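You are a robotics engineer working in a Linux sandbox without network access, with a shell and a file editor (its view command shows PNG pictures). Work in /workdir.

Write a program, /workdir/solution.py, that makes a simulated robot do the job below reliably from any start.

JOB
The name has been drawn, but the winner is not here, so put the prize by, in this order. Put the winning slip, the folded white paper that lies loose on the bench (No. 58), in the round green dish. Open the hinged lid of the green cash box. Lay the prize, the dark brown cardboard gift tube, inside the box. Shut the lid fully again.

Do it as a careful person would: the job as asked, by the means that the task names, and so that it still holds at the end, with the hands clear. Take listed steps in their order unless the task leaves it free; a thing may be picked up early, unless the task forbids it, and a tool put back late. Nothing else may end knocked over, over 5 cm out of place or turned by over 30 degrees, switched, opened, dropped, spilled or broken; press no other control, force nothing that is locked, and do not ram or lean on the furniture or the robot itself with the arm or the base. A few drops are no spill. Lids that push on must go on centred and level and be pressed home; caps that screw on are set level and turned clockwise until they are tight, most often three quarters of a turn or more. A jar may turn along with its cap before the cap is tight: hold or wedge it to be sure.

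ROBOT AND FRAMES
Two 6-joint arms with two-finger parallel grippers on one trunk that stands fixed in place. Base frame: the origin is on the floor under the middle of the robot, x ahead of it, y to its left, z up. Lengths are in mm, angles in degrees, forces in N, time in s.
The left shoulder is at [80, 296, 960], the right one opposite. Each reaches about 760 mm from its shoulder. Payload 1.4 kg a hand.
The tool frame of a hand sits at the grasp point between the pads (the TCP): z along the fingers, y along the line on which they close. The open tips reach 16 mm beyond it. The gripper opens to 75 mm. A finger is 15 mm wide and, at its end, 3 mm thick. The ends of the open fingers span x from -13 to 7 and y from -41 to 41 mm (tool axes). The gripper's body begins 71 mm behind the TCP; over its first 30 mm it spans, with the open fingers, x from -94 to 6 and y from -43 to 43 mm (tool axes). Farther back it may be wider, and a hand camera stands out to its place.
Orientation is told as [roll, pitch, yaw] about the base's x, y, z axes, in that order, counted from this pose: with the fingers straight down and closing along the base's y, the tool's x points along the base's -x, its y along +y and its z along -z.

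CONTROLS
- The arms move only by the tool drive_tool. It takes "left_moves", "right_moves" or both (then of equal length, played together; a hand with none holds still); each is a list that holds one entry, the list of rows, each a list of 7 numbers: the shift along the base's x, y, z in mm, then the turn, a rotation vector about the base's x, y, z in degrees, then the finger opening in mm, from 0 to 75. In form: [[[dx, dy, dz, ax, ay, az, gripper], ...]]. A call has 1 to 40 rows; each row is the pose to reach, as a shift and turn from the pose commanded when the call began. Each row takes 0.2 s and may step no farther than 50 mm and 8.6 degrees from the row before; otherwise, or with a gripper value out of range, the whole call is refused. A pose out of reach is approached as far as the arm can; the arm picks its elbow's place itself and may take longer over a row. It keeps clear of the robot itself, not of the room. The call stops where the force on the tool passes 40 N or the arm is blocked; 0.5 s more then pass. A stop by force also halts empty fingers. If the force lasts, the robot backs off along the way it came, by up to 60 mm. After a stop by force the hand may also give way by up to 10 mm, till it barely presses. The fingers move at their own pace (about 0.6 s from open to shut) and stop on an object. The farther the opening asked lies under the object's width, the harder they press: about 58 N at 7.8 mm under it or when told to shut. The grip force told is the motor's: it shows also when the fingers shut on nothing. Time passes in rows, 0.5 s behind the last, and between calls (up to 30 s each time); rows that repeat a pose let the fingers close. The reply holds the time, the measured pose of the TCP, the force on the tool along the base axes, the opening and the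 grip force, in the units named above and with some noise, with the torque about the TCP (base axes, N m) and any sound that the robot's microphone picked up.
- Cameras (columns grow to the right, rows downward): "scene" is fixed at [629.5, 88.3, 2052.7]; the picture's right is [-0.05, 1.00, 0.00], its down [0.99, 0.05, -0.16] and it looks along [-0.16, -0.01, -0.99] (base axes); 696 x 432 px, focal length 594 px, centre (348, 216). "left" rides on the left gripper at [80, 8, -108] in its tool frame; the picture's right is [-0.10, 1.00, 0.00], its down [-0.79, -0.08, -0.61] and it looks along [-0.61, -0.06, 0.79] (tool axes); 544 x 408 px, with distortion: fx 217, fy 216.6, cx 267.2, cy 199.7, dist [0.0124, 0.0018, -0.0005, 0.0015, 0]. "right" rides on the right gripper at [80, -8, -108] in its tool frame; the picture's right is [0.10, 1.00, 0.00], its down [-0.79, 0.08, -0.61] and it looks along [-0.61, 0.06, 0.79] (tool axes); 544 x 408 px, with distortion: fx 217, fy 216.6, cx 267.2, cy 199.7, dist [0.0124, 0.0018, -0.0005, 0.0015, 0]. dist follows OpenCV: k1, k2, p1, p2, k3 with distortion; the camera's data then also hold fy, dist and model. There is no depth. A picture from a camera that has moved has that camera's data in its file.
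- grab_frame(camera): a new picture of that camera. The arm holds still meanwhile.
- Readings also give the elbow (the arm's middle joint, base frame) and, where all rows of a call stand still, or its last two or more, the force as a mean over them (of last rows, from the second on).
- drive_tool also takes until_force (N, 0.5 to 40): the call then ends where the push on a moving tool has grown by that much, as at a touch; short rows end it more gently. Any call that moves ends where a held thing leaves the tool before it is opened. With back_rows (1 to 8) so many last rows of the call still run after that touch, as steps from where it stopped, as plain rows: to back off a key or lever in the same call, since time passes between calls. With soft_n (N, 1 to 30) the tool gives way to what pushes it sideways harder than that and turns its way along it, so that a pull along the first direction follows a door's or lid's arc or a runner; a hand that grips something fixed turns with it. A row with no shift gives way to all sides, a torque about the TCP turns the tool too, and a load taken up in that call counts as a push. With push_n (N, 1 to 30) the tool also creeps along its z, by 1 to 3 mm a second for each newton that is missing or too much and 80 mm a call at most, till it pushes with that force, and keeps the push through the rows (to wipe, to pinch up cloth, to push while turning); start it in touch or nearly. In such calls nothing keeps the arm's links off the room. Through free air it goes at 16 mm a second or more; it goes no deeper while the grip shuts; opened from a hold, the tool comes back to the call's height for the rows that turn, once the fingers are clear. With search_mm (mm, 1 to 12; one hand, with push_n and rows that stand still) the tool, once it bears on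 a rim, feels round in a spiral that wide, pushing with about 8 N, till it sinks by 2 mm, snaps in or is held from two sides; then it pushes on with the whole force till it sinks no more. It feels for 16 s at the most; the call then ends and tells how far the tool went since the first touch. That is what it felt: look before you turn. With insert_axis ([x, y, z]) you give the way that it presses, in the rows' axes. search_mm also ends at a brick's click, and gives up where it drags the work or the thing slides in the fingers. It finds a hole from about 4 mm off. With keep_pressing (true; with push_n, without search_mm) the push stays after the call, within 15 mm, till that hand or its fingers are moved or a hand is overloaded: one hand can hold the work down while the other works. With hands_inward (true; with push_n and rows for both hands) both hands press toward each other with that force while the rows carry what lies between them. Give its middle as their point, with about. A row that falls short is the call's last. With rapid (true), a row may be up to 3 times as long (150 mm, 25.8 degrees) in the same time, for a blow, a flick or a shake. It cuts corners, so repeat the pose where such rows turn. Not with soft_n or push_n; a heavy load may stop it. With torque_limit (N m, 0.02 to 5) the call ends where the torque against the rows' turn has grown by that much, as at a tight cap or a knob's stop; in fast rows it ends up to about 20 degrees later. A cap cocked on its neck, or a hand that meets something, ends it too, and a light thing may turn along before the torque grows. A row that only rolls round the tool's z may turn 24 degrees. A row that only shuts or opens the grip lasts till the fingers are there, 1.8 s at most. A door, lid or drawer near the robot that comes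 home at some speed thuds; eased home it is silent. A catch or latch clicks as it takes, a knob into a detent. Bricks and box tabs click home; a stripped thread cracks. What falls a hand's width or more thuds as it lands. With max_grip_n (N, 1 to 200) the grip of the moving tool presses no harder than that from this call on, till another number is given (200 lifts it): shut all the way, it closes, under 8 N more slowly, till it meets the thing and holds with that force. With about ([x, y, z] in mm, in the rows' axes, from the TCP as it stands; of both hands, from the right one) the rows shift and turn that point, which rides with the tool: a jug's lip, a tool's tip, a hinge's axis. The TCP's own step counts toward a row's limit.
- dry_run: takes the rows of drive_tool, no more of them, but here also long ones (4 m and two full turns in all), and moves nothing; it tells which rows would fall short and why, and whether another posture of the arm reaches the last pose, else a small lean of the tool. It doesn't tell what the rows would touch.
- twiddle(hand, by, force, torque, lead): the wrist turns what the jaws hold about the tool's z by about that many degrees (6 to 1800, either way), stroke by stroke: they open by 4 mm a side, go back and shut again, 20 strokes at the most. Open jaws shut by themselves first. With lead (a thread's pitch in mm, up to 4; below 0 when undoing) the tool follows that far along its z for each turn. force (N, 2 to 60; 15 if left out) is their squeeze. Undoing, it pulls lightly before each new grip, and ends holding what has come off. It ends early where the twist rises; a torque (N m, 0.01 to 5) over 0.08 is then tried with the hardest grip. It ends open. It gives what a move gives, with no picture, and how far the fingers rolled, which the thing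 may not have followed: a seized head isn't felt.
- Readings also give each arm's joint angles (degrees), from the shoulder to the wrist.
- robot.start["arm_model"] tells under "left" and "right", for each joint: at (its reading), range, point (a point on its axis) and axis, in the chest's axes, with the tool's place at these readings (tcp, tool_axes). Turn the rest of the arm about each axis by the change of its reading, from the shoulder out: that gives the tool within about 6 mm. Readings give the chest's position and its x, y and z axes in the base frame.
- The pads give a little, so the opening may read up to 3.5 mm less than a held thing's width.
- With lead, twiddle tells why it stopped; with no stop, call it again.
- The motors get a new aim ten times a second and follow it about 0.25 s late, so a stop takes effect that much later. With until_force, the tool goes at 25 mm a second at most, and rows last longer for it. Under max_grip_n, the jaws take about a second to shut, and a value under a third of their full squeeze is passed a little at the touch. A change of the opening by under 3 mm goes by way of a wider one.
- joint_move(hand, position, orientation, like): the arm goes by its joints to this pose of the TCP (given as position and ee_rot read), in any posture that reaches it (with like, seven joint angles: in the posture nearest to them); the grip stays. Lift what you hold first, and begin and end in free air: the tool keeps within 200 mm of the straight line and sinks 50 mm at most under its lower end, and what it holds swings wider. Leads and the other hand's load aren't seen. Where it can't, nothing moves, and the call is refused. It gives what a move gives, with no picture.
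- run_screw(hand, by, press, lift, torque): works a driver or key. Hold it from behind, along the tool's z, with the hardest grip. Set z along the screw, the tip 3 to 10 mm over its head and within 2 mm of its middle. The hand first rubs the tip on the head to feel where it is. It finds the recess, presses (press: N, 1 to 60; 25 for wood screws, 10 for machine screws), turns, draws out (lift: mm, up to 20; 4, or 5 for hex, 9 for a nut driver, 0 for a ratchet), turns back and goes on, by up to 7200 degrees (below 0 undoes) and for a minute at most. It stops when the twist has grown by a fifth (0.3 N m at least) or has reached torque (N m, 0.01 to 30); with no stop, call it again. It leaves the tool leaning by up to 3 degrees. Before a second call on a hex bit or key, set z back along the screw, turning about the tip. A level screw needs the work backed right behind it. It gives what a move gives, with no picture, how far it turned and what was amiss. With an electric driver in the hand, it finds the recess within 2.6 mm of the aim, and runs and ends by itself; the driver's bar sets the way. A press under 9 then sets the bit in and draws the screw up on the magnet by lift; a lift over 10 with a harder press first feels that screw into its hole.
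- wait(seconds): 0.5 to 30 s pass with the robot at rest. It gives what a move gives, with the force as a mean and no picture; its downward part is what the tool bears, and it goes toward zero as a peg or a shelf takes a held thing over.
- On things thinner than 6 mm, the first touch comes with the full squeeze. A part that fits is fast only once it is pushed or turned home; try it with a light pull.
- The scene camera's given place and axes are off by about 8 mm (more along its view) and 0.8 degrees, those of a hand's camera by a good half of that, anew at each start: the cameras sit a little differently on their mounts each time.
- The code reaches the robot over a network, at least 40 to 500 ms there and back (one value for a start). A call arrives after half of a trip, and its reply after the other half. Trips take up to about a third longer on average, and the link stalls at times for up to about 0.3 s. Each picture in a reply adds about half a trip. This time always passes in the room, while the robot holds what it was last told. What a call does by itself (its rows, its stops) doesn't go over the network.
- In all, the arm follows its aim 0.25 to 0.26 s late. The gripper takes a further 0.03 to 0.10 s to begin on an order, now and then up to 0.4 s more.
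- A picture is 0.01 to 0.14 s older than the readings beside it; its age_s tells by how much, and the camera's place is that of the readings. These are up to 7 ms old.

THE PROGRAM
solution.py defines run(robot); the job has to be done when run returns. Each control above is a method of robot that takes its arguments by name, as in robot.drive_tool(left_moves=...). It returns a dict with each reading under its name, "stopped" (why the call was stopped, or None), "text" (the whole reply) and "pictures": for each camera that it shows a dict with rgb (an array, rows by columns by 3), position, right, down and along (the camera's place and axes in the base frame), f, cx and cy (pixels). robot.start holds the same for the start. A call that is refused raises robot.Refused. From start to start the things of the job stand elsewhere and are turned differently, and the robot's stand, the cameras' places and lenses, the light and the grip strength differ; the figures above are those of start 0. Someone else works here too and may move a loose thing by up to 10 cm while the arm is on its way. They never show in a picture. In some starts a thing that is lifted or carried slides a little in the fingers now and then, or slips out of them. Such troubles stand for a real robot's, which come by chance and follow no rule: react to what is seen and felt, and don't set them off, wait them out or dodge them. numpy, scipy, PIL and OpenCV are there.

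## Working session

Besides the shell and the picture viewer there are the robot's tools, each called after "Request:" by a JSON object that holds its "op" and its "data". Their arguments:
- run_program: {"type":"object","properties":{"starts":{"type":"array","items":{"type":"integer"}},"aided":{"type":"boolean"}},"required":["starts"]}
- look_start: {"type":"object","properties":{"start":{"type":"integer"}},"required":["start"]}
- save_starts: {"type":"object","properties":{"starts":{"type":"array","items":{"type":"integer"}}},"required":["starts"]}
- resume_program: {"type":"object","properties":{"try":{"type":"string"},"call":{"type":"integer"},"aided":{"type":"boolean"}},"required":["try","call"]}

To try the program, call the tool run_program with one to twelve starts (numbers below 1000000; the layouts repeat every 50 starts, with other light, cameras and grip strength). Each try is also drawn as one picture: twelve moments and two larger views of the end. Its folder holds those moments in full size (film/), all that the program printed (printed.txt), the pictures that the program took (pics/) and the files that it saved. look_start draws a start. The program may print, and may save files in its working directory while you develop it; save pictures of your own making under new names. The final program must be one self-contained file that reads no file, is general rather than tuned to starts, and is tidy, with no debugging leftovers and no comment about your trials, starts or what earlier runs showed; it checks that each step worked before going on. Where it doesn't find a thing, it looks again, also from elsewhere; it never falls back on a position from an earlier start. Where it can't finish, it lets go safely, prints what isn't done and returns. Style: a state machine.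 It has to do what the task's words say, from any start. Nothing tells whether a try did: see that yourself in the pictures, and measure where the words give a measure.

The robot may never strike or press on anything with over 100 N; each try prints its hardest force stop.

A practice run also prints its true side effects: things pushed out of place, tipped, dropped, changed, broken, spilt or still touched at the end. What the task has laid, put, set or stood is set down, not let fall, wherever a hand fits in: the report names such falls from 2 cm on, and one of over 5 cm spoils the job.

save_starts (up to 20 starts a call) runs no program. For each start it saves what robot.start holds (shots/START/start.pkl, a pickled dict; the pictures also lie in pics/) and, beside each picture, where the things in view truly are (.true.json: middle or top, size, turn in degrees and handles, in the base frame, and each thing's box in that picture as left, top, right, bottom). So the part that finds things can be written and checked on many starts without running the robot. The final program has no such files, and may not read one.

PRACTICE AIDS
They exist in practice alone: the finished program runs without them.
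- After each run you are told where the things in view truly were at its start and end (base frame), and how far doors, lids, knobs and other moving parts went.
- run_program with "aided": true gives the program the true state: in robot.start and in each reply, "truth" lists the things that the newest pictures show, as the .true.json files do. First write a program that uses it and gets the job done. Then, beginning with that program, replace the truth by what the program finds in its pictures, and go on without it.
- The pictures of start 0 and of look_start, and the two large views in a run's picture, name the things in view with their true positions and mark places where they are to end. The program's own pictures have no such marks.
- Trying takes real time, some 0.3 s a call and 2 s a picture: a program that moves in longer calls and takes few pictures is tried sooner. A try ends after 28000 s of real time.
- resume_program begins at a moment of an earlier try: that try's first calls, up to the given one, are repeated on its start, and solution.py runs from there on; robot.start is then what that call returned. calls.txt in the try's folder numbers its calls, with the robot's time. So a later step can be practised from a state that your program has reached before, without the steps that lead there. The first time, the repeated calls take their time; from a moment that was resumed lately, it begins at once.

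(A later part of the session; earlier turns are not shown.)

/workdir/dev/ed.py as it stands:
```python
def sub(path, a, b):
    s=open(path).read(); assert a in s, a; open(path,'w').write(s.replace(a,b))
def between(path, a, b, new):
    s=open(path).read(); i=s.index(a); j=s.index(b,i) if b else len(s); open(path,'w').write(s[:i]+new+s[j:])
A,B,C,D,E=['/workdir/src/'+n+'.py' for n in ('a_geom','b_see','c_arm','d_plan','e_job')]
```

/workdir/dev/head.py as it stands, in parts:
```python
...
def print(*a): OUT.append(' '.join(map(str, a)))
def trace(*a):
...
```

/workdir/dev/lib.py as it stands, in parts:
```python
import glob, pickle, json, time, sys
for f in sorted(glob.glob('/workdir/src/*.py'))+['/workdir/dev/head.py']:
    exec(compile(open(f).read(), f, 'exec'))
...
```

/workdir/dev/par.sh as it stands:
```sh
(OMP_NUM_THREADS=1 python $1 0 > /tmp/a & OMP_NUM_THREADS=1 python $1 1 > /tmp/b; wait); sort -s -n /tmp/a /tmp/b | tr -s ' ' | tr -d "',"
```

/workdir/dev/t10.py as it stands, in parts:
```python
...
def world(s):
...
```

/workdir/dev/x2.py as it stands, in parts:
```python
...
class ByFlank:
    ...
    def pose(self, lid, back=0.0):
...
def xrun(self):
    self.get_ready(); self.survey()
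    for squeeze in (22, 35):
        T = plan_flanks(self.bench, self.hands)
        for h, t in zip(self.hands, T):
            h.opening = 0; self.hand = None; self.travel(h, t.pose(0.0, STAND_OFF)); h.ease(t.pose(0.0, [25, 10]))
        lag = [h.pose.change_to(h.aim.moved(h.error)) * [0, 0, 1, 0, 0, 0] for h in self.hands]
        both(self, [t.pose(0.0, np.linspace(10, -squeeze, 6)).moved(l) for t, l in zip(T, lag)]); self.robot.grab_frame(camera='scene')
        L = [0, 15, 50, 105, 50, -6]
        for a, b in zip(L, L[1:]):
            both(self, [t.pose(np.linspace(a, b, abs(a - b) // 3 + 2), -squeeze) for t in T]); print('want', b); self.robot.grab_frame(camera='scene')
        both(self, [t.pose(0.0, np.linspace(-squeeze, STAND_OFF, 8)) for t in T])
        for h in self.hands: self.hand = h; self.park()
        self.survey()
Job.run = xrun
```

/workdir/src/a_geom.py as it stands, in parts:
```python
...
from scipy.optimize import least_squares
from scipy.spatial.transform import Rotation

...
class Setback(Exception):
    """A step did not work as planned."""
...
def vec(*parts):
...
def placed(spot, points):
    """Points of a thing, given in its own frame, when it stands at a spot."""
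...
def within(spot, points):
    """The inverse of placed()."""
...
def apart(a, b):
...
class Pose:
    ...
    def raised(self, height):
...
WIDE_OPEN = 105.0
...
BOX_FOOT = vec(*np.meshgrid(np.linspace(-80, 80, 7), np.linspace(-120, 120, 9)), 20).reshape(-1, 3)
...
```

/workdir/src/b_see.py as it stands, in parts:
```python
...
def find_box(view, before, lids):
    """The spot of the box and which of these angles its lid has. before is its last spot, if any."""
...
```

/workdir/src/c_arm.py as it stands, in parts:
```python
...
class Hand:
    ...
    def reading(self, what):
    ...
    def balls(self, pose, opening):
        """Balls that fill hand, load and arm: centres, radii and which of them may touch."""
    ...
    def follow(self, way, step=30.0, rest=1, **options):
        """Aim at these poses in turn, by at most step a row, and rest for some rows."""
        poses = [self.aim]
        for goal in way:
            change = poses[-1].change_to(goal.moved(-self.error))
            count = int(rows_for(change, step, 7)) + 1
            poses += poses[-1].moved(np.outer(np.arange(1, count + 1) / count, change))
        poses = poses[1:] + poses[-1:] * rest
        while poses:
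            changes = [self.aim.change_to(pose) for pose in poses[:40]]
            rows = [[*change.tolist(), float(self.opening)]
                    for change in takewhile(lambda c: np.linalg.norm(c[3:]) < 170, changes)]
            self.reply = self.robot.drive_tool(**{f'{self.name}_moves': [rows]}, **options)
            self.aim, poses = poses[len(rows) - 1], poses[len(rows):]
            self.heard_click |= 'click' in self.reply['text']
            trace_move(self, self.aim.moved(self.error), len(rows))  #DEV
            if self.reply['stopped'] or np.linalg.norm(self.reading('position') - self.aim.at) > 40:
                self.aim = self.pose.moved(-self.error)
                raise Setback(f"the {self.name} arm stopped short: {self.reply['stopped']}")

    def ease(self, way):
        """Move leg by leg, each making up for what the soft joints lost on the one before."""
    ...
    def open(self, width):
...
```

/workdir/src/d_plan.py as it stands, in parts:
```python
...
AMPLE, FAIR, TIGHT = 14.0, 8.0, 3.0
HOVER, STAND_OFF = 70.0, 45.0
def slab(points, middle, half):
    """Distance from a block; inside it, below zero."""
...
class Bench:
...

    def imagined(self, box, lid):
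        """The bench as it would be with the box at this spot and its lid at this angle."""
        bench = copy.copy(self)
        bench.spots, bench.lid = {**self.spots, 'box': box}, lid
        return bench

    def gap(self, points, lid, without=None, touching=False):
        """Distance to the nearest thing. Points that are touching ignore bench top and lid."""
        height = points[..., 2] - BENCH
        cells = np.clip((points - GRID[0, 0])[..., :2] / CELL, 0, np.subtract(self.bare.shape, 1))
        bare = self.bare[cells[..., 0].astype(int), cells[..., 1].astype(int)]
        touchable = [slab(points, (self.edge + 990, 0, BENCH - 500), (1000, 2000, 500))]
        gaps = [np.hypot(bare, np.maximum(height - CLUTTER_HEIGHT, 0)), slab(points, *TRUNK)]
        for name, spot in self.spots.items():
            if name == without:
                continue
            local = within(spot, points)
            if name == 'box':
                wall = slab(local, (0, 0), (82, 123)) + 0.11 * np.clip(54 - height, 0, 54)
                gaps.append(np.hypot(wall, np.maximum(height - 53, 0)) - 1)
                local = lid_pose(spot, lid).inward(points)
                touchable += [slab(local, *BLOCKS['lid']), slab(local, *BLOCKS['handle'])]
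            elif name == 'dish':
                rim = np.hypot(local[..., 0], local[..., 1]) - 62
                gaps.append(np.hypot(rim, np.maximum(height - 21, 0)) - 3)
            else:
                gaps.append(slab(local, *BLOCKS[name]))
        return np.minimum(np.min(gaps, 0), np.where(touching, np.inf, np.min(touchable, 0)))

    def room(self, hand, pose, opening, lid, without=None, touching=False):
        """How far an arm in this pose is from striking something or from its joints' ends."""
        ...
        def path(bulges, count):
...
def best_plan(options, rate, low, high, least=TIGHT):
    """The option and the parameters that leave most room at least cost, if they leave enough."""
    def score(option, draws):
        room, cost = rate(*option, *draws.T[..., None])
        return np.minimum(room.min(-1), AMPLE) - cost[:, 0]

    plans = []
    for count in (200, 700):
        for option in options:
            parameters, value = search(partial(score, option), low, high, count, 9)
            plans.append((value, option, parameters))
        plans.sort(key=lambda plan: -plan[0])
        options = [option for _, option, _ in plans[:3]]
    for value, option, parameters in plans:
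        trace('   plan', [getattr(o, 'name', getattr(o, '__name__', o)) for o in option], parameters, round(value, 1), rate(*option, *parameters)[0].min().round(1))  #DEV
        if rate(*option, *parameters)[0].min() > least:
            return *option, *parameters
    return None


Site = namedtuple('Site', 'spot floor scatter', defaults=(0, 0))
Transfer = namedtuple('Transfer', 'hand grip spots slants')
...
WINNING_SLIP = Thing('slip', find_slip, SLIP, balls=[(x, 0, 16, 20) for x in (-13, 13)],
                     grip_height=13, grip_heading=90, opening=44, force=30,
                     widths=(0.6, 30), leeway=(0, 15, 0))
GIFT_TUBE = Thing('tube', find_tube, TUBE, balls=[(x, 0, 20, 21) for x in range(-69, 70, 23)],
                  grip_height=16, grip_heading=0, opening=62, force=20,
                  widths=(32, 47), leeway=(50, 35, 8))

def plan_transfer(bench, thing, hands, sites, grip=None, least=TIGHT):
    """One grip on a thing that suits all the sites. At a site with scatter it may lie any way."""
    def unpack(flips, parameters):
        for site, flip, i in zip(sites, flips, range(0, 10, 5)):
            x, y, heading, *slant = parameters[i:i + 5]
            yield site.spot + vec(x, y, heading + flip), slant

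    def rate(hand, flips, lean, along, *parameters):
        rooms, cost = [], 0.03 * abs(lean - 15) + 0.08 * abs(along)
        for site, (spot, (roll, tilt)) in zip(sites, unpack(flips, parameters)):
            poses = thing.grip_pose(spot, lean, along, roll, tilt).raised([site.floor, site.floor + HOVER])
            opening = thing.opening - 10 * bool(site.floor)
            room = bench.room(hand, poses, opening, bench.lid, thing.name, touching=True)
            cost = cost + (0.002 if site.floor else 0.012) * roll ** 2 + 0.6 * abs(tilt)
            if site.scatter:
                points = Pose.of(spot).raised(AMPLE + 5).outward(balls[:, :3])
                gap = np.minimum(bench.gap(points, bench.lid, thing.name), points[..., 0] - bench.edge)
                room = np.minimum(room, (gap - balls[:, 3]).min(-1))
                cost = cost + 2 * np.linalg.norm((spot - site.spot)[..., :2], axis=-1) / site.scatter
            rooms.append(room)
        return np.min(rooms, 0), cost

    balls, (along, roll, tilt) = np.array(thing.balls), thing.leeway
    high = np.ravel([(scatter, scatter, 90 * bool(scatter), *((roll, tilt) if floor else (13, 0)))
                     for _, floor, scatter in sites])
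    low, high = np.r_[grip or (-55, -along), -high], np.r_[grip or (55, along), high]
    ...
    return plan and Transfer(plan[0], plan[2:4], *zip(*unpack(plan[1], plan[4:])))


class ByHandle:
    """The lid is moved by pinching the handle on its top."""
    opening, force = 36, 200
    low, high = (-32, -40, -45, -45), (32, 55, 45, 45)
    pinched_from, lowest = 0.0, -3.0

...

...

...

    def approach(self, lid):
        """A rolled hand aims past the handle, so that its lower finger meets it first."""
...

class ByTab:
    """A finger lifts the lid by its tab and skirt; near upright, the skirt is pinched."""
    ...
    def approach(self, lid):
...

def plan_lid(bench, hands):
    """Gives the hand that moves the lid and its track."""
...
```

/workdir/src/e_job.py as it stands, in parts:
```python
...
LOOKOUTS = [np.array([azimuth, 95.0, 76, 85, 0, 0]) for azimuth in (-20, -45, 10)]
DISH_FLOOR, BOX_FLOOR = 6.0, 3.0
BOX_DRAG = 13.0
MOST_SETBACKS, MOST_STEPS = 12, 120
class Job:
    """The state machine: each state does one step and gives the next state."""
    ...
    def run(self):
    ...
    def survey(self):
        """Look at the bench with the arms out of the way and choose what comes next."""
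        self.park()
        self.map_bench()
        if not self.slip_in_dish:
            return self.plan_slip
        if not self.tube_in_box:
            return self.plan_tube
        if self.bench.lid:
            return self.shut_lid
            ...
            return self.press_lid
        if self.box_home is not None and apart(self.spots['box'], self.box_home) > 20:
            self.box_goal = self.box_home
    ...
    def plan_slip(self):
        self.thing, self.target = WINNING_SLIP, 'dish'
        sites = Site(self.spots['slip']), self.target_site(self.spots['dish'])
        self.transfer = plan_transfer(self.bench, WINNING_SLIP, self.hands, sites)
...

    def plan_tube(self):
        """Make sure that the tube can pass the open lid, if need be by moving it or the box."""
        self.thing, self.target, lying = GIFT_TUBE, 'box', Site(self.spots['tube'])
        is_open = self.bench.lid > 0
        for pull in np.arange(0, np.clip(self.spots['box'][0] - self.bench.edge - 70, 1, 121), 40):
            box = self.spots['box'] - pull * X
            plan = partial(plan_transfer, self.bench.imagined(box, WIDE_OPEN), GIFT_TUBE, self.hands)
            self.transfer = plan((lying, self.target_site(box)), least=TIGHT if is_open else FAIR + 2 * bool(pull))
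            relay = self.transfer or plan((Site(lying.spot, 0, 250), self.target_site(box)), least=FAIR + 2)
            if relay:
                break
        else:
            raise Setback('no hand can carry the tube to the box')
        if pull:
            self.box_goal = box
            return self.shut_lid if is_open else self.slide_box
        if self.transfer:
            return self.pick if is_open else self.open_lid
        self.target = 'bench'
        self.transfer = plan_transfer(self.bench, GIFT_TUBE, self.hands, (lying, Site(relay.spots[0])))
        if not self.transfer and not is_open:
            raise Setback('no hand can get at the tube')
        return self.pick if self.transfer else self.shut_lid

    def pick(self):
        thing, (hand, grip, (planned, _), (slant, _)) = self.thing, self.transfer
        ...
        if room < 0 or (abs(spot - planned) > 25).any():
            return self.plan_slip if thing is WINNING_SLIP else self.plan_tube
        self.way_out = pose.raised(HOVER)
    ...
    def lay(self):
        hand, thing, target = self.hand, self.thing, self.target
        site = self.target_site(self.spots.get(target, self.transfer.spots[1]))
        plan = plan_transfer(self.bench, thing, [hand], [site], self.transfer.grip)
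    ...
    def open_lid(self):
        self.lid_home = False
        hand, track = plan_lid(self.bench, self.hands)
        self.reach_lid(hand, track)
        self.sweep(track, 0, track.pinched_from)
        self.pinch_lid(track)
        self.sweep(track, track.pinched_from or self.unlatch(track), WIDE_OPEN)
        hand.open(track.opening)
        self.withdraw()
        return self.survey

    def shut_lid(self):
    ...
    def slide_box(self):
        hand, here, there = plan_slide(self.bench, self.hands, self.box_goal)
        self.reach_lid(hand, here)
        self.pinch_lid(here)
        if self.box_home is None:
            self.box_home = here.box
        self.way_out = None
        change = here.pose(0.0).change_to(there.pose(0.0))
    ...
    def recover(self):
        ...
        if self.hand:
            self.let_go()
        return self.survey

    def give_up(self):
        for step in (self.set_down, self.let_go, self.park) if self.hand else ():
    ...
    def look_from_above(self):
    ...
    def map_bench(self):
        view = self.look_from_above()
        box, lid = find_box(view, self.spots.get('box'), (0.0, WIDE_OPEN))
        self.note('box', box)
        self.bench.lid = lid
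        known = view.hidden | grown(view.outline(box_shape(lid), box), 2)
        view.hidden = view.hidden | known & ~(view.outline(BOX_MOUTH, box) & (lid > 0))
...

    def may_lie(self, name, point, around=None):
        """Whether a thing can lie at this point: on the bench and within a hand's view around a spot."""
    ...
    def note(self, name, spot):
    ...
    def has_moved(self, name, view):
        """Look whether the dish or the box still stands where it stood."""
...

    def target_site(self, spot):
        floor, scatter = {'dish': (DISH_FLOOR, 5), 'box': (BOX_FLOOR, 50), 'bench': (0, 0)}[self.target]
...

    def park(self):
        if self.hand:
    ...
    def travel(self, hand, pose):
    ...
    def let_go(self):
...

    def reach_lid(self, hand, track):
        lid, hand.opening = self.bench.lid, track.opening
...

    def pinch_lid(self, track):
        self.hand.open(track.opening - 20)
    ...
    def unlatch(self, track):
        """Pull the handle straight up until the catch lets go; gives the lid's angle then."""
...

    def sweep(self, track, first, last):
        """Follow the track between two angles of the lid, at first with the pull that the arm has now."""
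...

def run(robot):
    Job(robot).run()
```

```bash
cd /workdir && cat > /tmp/e.py <<'EOF'
import sys; sys.path.insert(0,'/workdir/dev')
from ed import *
sub(A,'from scipy.spatial.transform','from scipy.spatial import cKDTree\nfrom scipy.spatial.transform')
between(D,'    def imagined(self','    def gap(self','''    def imagined(self, lid, **changes):
        """The bench as it would be with this angle of the lid and with things elsewhere or gone."""
        bench = copy.copy(self)
        bench.lid = lid
        bench.spots = {name: spot for name, spot in {**self.spots, **changes}.items() if spot is not None}
        return bench

''')
sub(D,"        options = [option for _, option, _ in plans[:3]]","        options = [option for value, option, _ in plans[:3] if value > -20]")
sub(D,"Site = namedtuple('Site', 'spot floor scatter', defaults=(0, 0))","Site = namedtuple('Site', 'spot floor scatter reserved', defaults=(0, 0, cKDTree([Z])))")
sub(D,"for _, floor, scatter in sites])","for _, floor, scatter, _ in sites])")
sub(D,"                gap = np.minimum(bench.gap(points, bench.lid, thing.name), points[..., 0] - bench.edge)\n","""                gap = np.min([bench.gap(points, bench.lid, thing.name), points[..., 0] - bench.edge,
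                              site.reserved.query(points)[0] - 35], 0)
""")
sub(D,'''    """The lid is moved by pinching the handle on its top."""''','''    """The lid is moved by a square pinch on the low handle on its top."""''')
sub(D,"low, high = (-32, -40, -45, -45), (32, 55, 45, 45)","low, high = (-30, -35, -7, -11), (30, 80, 7, 11)")
sub(D,'class ByTab:','''class ByHandleAslant(ByHandle):
    """A pinch that reaches farther, but bears less pull."""
    low, high = (-30, -35, -45, -45), (30, 80, 45, 45)


class ByTab:''')
between(D,'def plan_lid(bench',None,'''def plan_lid(bench, hands, choices):
    """The hand that moves the lid and its track, by the first of the choices that leaves its room."""
    lids = np.array([0, 0, 14, 40, 66, 85, WIDE_OPEN, WIDE_OPEN])

    def rate(hand, kind, *parameters):
        track = kind(bench.spots['box'], *parameters)
        backs = np.array([STAND_OFF, 20 * (kind is ByTab), 0, 0, 0, 0, 0, STAND_OFF])
        return bench.room(hand, track.pose(lids, backs), kind.opening, lids, touching=True), track.cost

    for kind, least in choices:
        plan = best_plan(product(hands, [kind], (90, -90)), rate, kind.low, kind.high, least)
        if plan:
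            return plan[0], kind(bench.spots['box'], *plan[2:])
    return None


def plan_slide(bench, hands, goal):
    """The hand that slides the shut box to a spot and its tracks at both ends."""
    benches, kind = (bench, bench.imagined(0.0, box=goal)), ByHandleAslant

    def rate(hand, *parameters):
        tracks = [kind(each.spots['box'], *parameters) for each in benches]
        rooms = [each.room(hand, track.pose(0.0, [0, STAND_OFF]), kind.opening, 0.0, touching=True)
                 for each, track in zip(benches, tracks)]
        return np.minimum(*rooms), tracks[0].cost + 0.2 * abs(tracks[0].along)

    plan = best_plan(product(hands, (90, -90)), rate, kind.low, kind.high)
    return plan and (plan[0], *(kind(each.spots['box'], *plan[1:]) for each in benches))


def plan_tube_spot(bench, hands, shift):
    """Where the tube has to lie so that the box can be slid by this shift, opened and filled."""
    start, tube = bench.spots['box'], bench.spots['tube']
    box, least = start + shift, FAIR + 2 * shift.any()
    way = placed(np.linspace(start, box, 6)[:, None], BOX_FOOT).reshape(-1, 3)
    new_ground = way[slab(within(start, way), (0, 0), (90, 130)) > 0]

    def plan_box(tube_spot):
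        shut = bench.imagined(0.0, tube=tube_spot)
        if shift.any() and (box[0] < bench.edge + 70 or shut.gap(new_ground, 0.0, 'box').min() < TIGHT):
            return None
        plan = plan_lid(shut.imagined(0.0, box=box), hands, ((ByHandle, least), (ByTab, TIGHT)))
        return plan if plan and (not shift.any() or plan_slide(shut, hands, box)) else None

    def plan_from(site, room):
        opened = bench.imagined(WIDE_OPEN, box=box)
        return plan_transfer(opened, GIFT_TUBE, hands, (site, target_site('box', box)), least=room)

    lid_plan = plan_box(None)
    if not lid_plan:
        return None
    if plan_from(Site(tube), least) and plan_box(tube):
        return tube
    hand, track = lid_plan
    arm = hand.balls(track.pose(np.linspace(0, WIDE_OPEN, 5)), track.opening)[0].reshape(-1, 3)
    transfer = plan_from(Site(tube, 0, 300, cKDTree(np.vstack([way, arm]))), FAIR + 3)
    return transfer and transfer.spots[0]
''')
sub(D,'''def plan_transfer(bench''','''def target_site(target, spot):
    floor, scatter = {'dish': (6, 5), 'box': (3, 50), 'bench': (0, 0)}[target]
    return Site(spot, floor, scatter)


def plan_transfer(bench''')
between(E,'    def target_site(self','    def park','')
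sub(E,"self.target_site(self.spots['dish'])","target_site('dish', self.spots['dish'])")
sub(E,"self.target_site(self.spots.get(target,","target_site(target, self.spots.get(target,")
sub(E,'DISH_FLOOR, BOX_FLOOR = 6.0, 3.0\n','''BOX_SHIFTS = sorted((vec(x, y, 0) for x in range(-160, 41, 40) for y in range(-100, 101, 50)),
                    key=np.linalg.norm)
LID_CHOICES = (ByHandle, FAIR), (ByTab, TIGHT), (ByHandle, TIGHT), (ByHandleAslant, 0), (ByTab, 0)
''')
between(E,'    def plan_tube(self):','    def pick(self','''    def plan_tube(self):
        self.thing, self.target = GIFT_TUBE, 'box'
        sites = Site(self.spots['tube']), target_site('box', self.spots['box'])
        self.transfer = plan_transfer(self.bench, GIFT_TUBE, self.hands, sites)
        return self.pick if self.transfer else self.shut_lid

    def make_room(self):
        """Move the tube or the box if the lid could not be opened or the tube not pass it."""
        tube = self.spots['tube']
        for shift in BOX_SHIFTS:
            spot = plan_tube_spot(self.bench, self.hands, shift)
            trace('   shift', shift, spot)  #DEV
            if spot is tube:
                self.box_goal = self.spots['box'] + shift
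                return self.slide_box if shift.any() else self.open_lid
            if spot is not None:
                self.thing, self.target = GIFT_TUBE, 'bench'
                self.transfer = plan_transfer(self.bench, GIFT_TUBE, self.hands, (Site(tube), Site(spot)))
                if self.transfer:
                    return self.pick
        raise Setback('no hand can carry the tube to the box')

''')
sub(E,'''            return self.plan_tube
        if self.bench.lid:''','''            return self.plan_tube if self.bench.lid else self.make_room
        if self.bench.lid:''')
between(E,'''        self.park()
        self.map_bench()
''','        if not self.slip_in_dish:','''        self.park()
        self.map_bench()
        return self.choose

    def choose(self):
''')
sub(E,"with the arms out of the way and choose what comes next.","with the arms out of the way.")
sub(E,"return self.plan_slip if thing is WINNING_SLIP else self.plan_tube","return self.choose")
sub(E,'''        hand, track = plan_lid(self.bench, self.hands)
        self.reach_lid(hand, track)
''','''        hand, track = self.reach_lid(plan_lid(self.bench, self.hands, LID_CHOICES))
''')
sub(E,'''        hand, here, there = plan_slide(self.bench, self.hands, self.box_goal)
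        self.reach_lid(hand, here)
        self.pinch_lid(here)
        if self.box_home is None:
            self.box_home = here.box
''','''        hand, here, there = self.reach_lid(plan_slide(self.bench, self.hands, self.box_goal))
        self.pinch_lid(here)
''')
between(E,'    def reach_lid(self','    def pinch_lid','''    def reach_lid(self, plan):
        """Bring the planned hand to the lid; gives the plan back."""
        if not plan:
            raise Setback('no hand can reach the lid')
        hand, track = plan[:2]
        lid, hand.opening = self.bench.lid, track.opening
        if self.has_moved('box', self.travel(hand, track.pose(lid, STAND_OFF))):
            raise Setback('the box is not where it was')
        self.way_out = track.pose(lid, STAND_OFF)
        hand.ease(track.approach(lid))
        return plan

''')
sub(E,"        if self.box_home is not None and apart(self.spots['box'], self.box_home) > 20:","        if apart(self.spots['box'], self.box_home) > 25:")
sub(E,'''        box, lid = find_box(view, self.spots.get('box'), (0.0, WIDE_OPEN))
        self.note('box', box)
        self.bench.lid = lid
''','''        box, lid = self.locate_box(view)
''')
sub(E,'    def may_lie(','''    def locate_box(self, view):
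        box, lid = find_box(view, self.spots.get('box'), (0.0, WIDE_OPEN))
        self.note('box', box)
        self.bench.lid = lid
        if self.box_home is None:
            self.box_home = box
        return box, lid

    def may_lie(''')
sub(E,'''            self.let_go()
        return self.survey''','''            self.let_go()
            with suppress(Setback):
                self.locate_box(self.look_from_above())
        return self.survey''')
between(E,'    def sweep(self','\n\ndef run(robot)','''    def sweep(self, track, first, last, lift=0.0):
        """Follow the track between two angles of the lid, at first aiming higher by lift."""
        if first != last:
            self.way_out = None
            shares = np.linspace(0, 1, int(abs(last - first) / 3) + 2)[1:]
            self.hand.follow(track.pose(first + shares * (last - first)).raised(lift * (1 - shares) ** 2))
            self.way_out, self.bench.lid = track.pose(last, STAND_OFF), max(last, 0.0)
''')
between(E,'''        self.sweep(track, 0, track.pinched_from)''','''        hand.open(track.opening)''','''        self.sweep(track, 0, track.pinched_from)
        self.pinch_lid(track)
        if track.pinched_from:
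            self.sweep(track, track.pinched_from, WIDE_OPEN)
        else:
            self.sweep(track, self.unlatch(track), WIDE_OPEN, lift=LID_SAG)
''')
sub(E,'BOX_DRAG = 13.0','BOX_DRAG, LID_SAG = 13.0, 14.0')
sub(C,"if self.reply['stopped'] or np.linalg.norm(self.reading('position') - self.aim.at) > 40:","""astray = np.linalg.norm(self.reading('position') - self.aim.at) > 70
            if self.reply['stopped'] or astray or 'out of reach' in self.reply['text']:""")
sub(C,"""                raise Setback(f"the {self.name} arm stopped""","""            if self.reply['stopped'] or astray:
                raise Setback(f"the {self.name} arm stopped""")
EOF
python /tmp/e.py; cat > dev/t22.py <<'EOF'
from t10 import *
import os
S=eval(os.environ.get('S','range(50)'))
for s in list(S)[int(sys.argv[1])::2]:
    B,H,T=world(s); del B.spots['slip']; j=Job.__new__(Job); j.bench=B; j.spots=B.spots; j.hands=H; t=time.time(); out=[]
    def last(): P=[a for a in R if a[0]=='   plan'][-1]; return f'{P[1]}{P[2]}{P[4]}'
    try:
        for k in range(5):
            st=j.make_room().__name__
            if st=='pick': B.spots['tube']=j.transfer.spots[1]; out+=['RELAY',B.spots['tube']]
            elif st=='slide_box': plan_slide(B,H,j.box_goal); out+=['SLIDE',j.box_goal-B.spots['box'],last()]; B.spots['box']=j.box_goal
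            else:
                plan_lid(B,H,LID_CHOICES); out+=[last()]; B.lid=WIDE_OPEN; j.plan_tube(); out+=['tube',[a for a in R if a[0]=='   plan'][-1][4]]; break
    except Setback as e: out+=['FAIL']
    print(s,*out,round(time.time()-t),flush=True)
EOF
timeout 570 sh dev/par.sh dev/t22.py
```

```text
0 [left ByTab -90][ 0. -0. 0. -8.]6.5 tube 17.7 23
1 [left ByTab 90][-0. 0. -0. -8.]6.5 tube 14.3 19
2 [left ByHandle 90][ -0. 47. -0. -10.]14.1 tube 14.0 11
3 [left ByHandle 90][-0. 39. 2. -9.]14.1 tube 14.9 11
4 [left ByTab -90][ 1. -0. -0. -8.]6.5 tube 14.7 18
5 [left ByTab 90][ 0. 0. -0. -8.]6.5 tube 14.1 19
6 [left ByHandle 90][ 0. 43. 1. -8.]14.1 tube 15.2 10
7 [left ByHandle 90][ -0. 40. 1. -10.]14.0 tube 18.0 12
8 [right ByHandle 90][-30. 75. 1. -0.]9.9 tube 14.0 12
9 RELAY [512. 256. -22.] [left ByHandle -90][30. 64. -0. -7.]13.3 tube 14.3 30
10 [left ByHandle 90][ -1. 47. -0. -10.]14.2 tube 14.1 11
11 [left ByTab -90][ 1. -0. -0. -8.]6.5 tube 14.0 21
12 [left ByHandle 90][-0. 41. 1. -7.]14.0 tube 14.2 11
13 [right ByHandle 90][ 4. 46. 7. -9.]12.6 tube 7.4 11
14 [left ByTab 90][ 0. -0. -11. -8.]5.2 tube 17.7 17
15 RELAY [473. 338. -54.] [left ByHandle 90][ -0. 47. -2. -10.]14.1 tube 14.3 21
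16 RELAY [456. 503. 70.] SLIDE [-40. -50. 0.] [left -90][-0. 26. 23. -0.]14.1 [right ByHandle 90][-30. 75. 0. -0.]10.4 tube 16.1 56
17 SLIDE [-120. -50. 0.] [left 90][-0. 8. 36. -0.]14.1 [right ByHandle 90][-30. 73. 0. -0.]11.2 tube 14.0 39
18 RELAY [444. 377. 28.] [right ByHandle 90][-30. 73. 0. 0.]11.2 tube 18.0 21
19 [right ByHandle 90][-30. 72. 0. -0.]11.7 tube 14.0 9
20 [left ByHandle 90][ -0. 42. 1. -10.]14.0 tube 15.0 10
21 [left ByHandle 90][-2. 48. 2. -6.]14.0 tube 14.5 10
22 [left ByHandle -90][ 0. 46. 3. -8.]14.1 tube 17.1 9
23 [left ByHandle 90][ 0. 46. 0. -9.]14.1 tube 16.1 10
24 [left ByHandle -90][30. 65. 2. -7.]13.0 tube 15.8 11
25 [left ByHandle 90][ -0. 33. -0. -11.]14.2 tube 14.4 10
26 [right ByHandle 90][-22. 69. 0. -0.]13.9 tube 16.5 9
27 SLIDE [-80. 0. 0.] [right 90][-0. 37. 37. 1.]8.4 [right ByHandle 90][-18. 68. 7. -7.]11.1 tube 13.2 31
28 [left ByHandle -90][13. 60. 1. -9.]14.0 tube 16.0 11
29 [left ByHandle 90][-5. 49. 3. -6.]14.0 tube 14.0 10
30 [right ByTab 90][ 1. 0. 7. -8.]6.5 tube 18.0 18
31 [left ByHandle 90][ 0. 32. 0. -11.]14.0 tube 18.0 9
32 [left ByHandle -90][ 10. 53. -0. -10.]14.1 tube 14.2 10
33 [left ByHandle -90][30. 70. -2. -3.]12.2 tube 13.9 10
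34 [left ByHandle 90][ 0. 47. 1. -8.]14.2 tube 15.1 9
35 [left ByHandle 90][ 0. 44. 0. -8.]14.0 tube 14.0 10
36 [left ByHandle -90][-0. 39. 2. -9.]14.1 tube 18.0 9
37 [left ByTab -90][-1. -0. 0. -8.]6.5 tube 14.8 15
38 [left ByHandle 90][-12. 57. 0. -11.]14.0 tube 10.1 9
39 [left ByHandle 90][ -0. 44. 0. -10.]14.1 tube 14.0 11
40 [left ByHandle 90][-13. 59. -0. -8.]14.1 tube 14.3 9
41 [left ByTab 90][-0. 0. 0. -8.]6.5 tube 15.5 19
42 [left ByHandle -90][30. 68. -2. -7.]11.3 tube 14.2 10
43 [left ByHandle 90][ 0. 47. -1. -8.]14.0 tube 15.2 9
44 SLIDE [40. 0. 0.] [left 90][-0. 45. 9. -0.]14.1 [right ByHandle 90][-13. 60. 3. -11.]13.6 tube 14.2 28
45 [left ByHandle 90][-1. 47. 3. -6.]14.1 tube 10.4 10
46 SLIDE [-40. 0. 0.] [left -90][-0. 30. 28. 1.]14.2 [right ByHandle 90][-30. 70. 1. -1.]12.9 tube 13.8 22
47 [left ByHandle 90][ 0. 45. 0. -11.]14.0 tube 14.1 10
48 [left ByHandle 90][ -5. 49. -0. -10.]14.0 tube 14.0 8
49 [left ByTab 90][-1. -0. 0. -8.]6.5 tube 15.1 15
```

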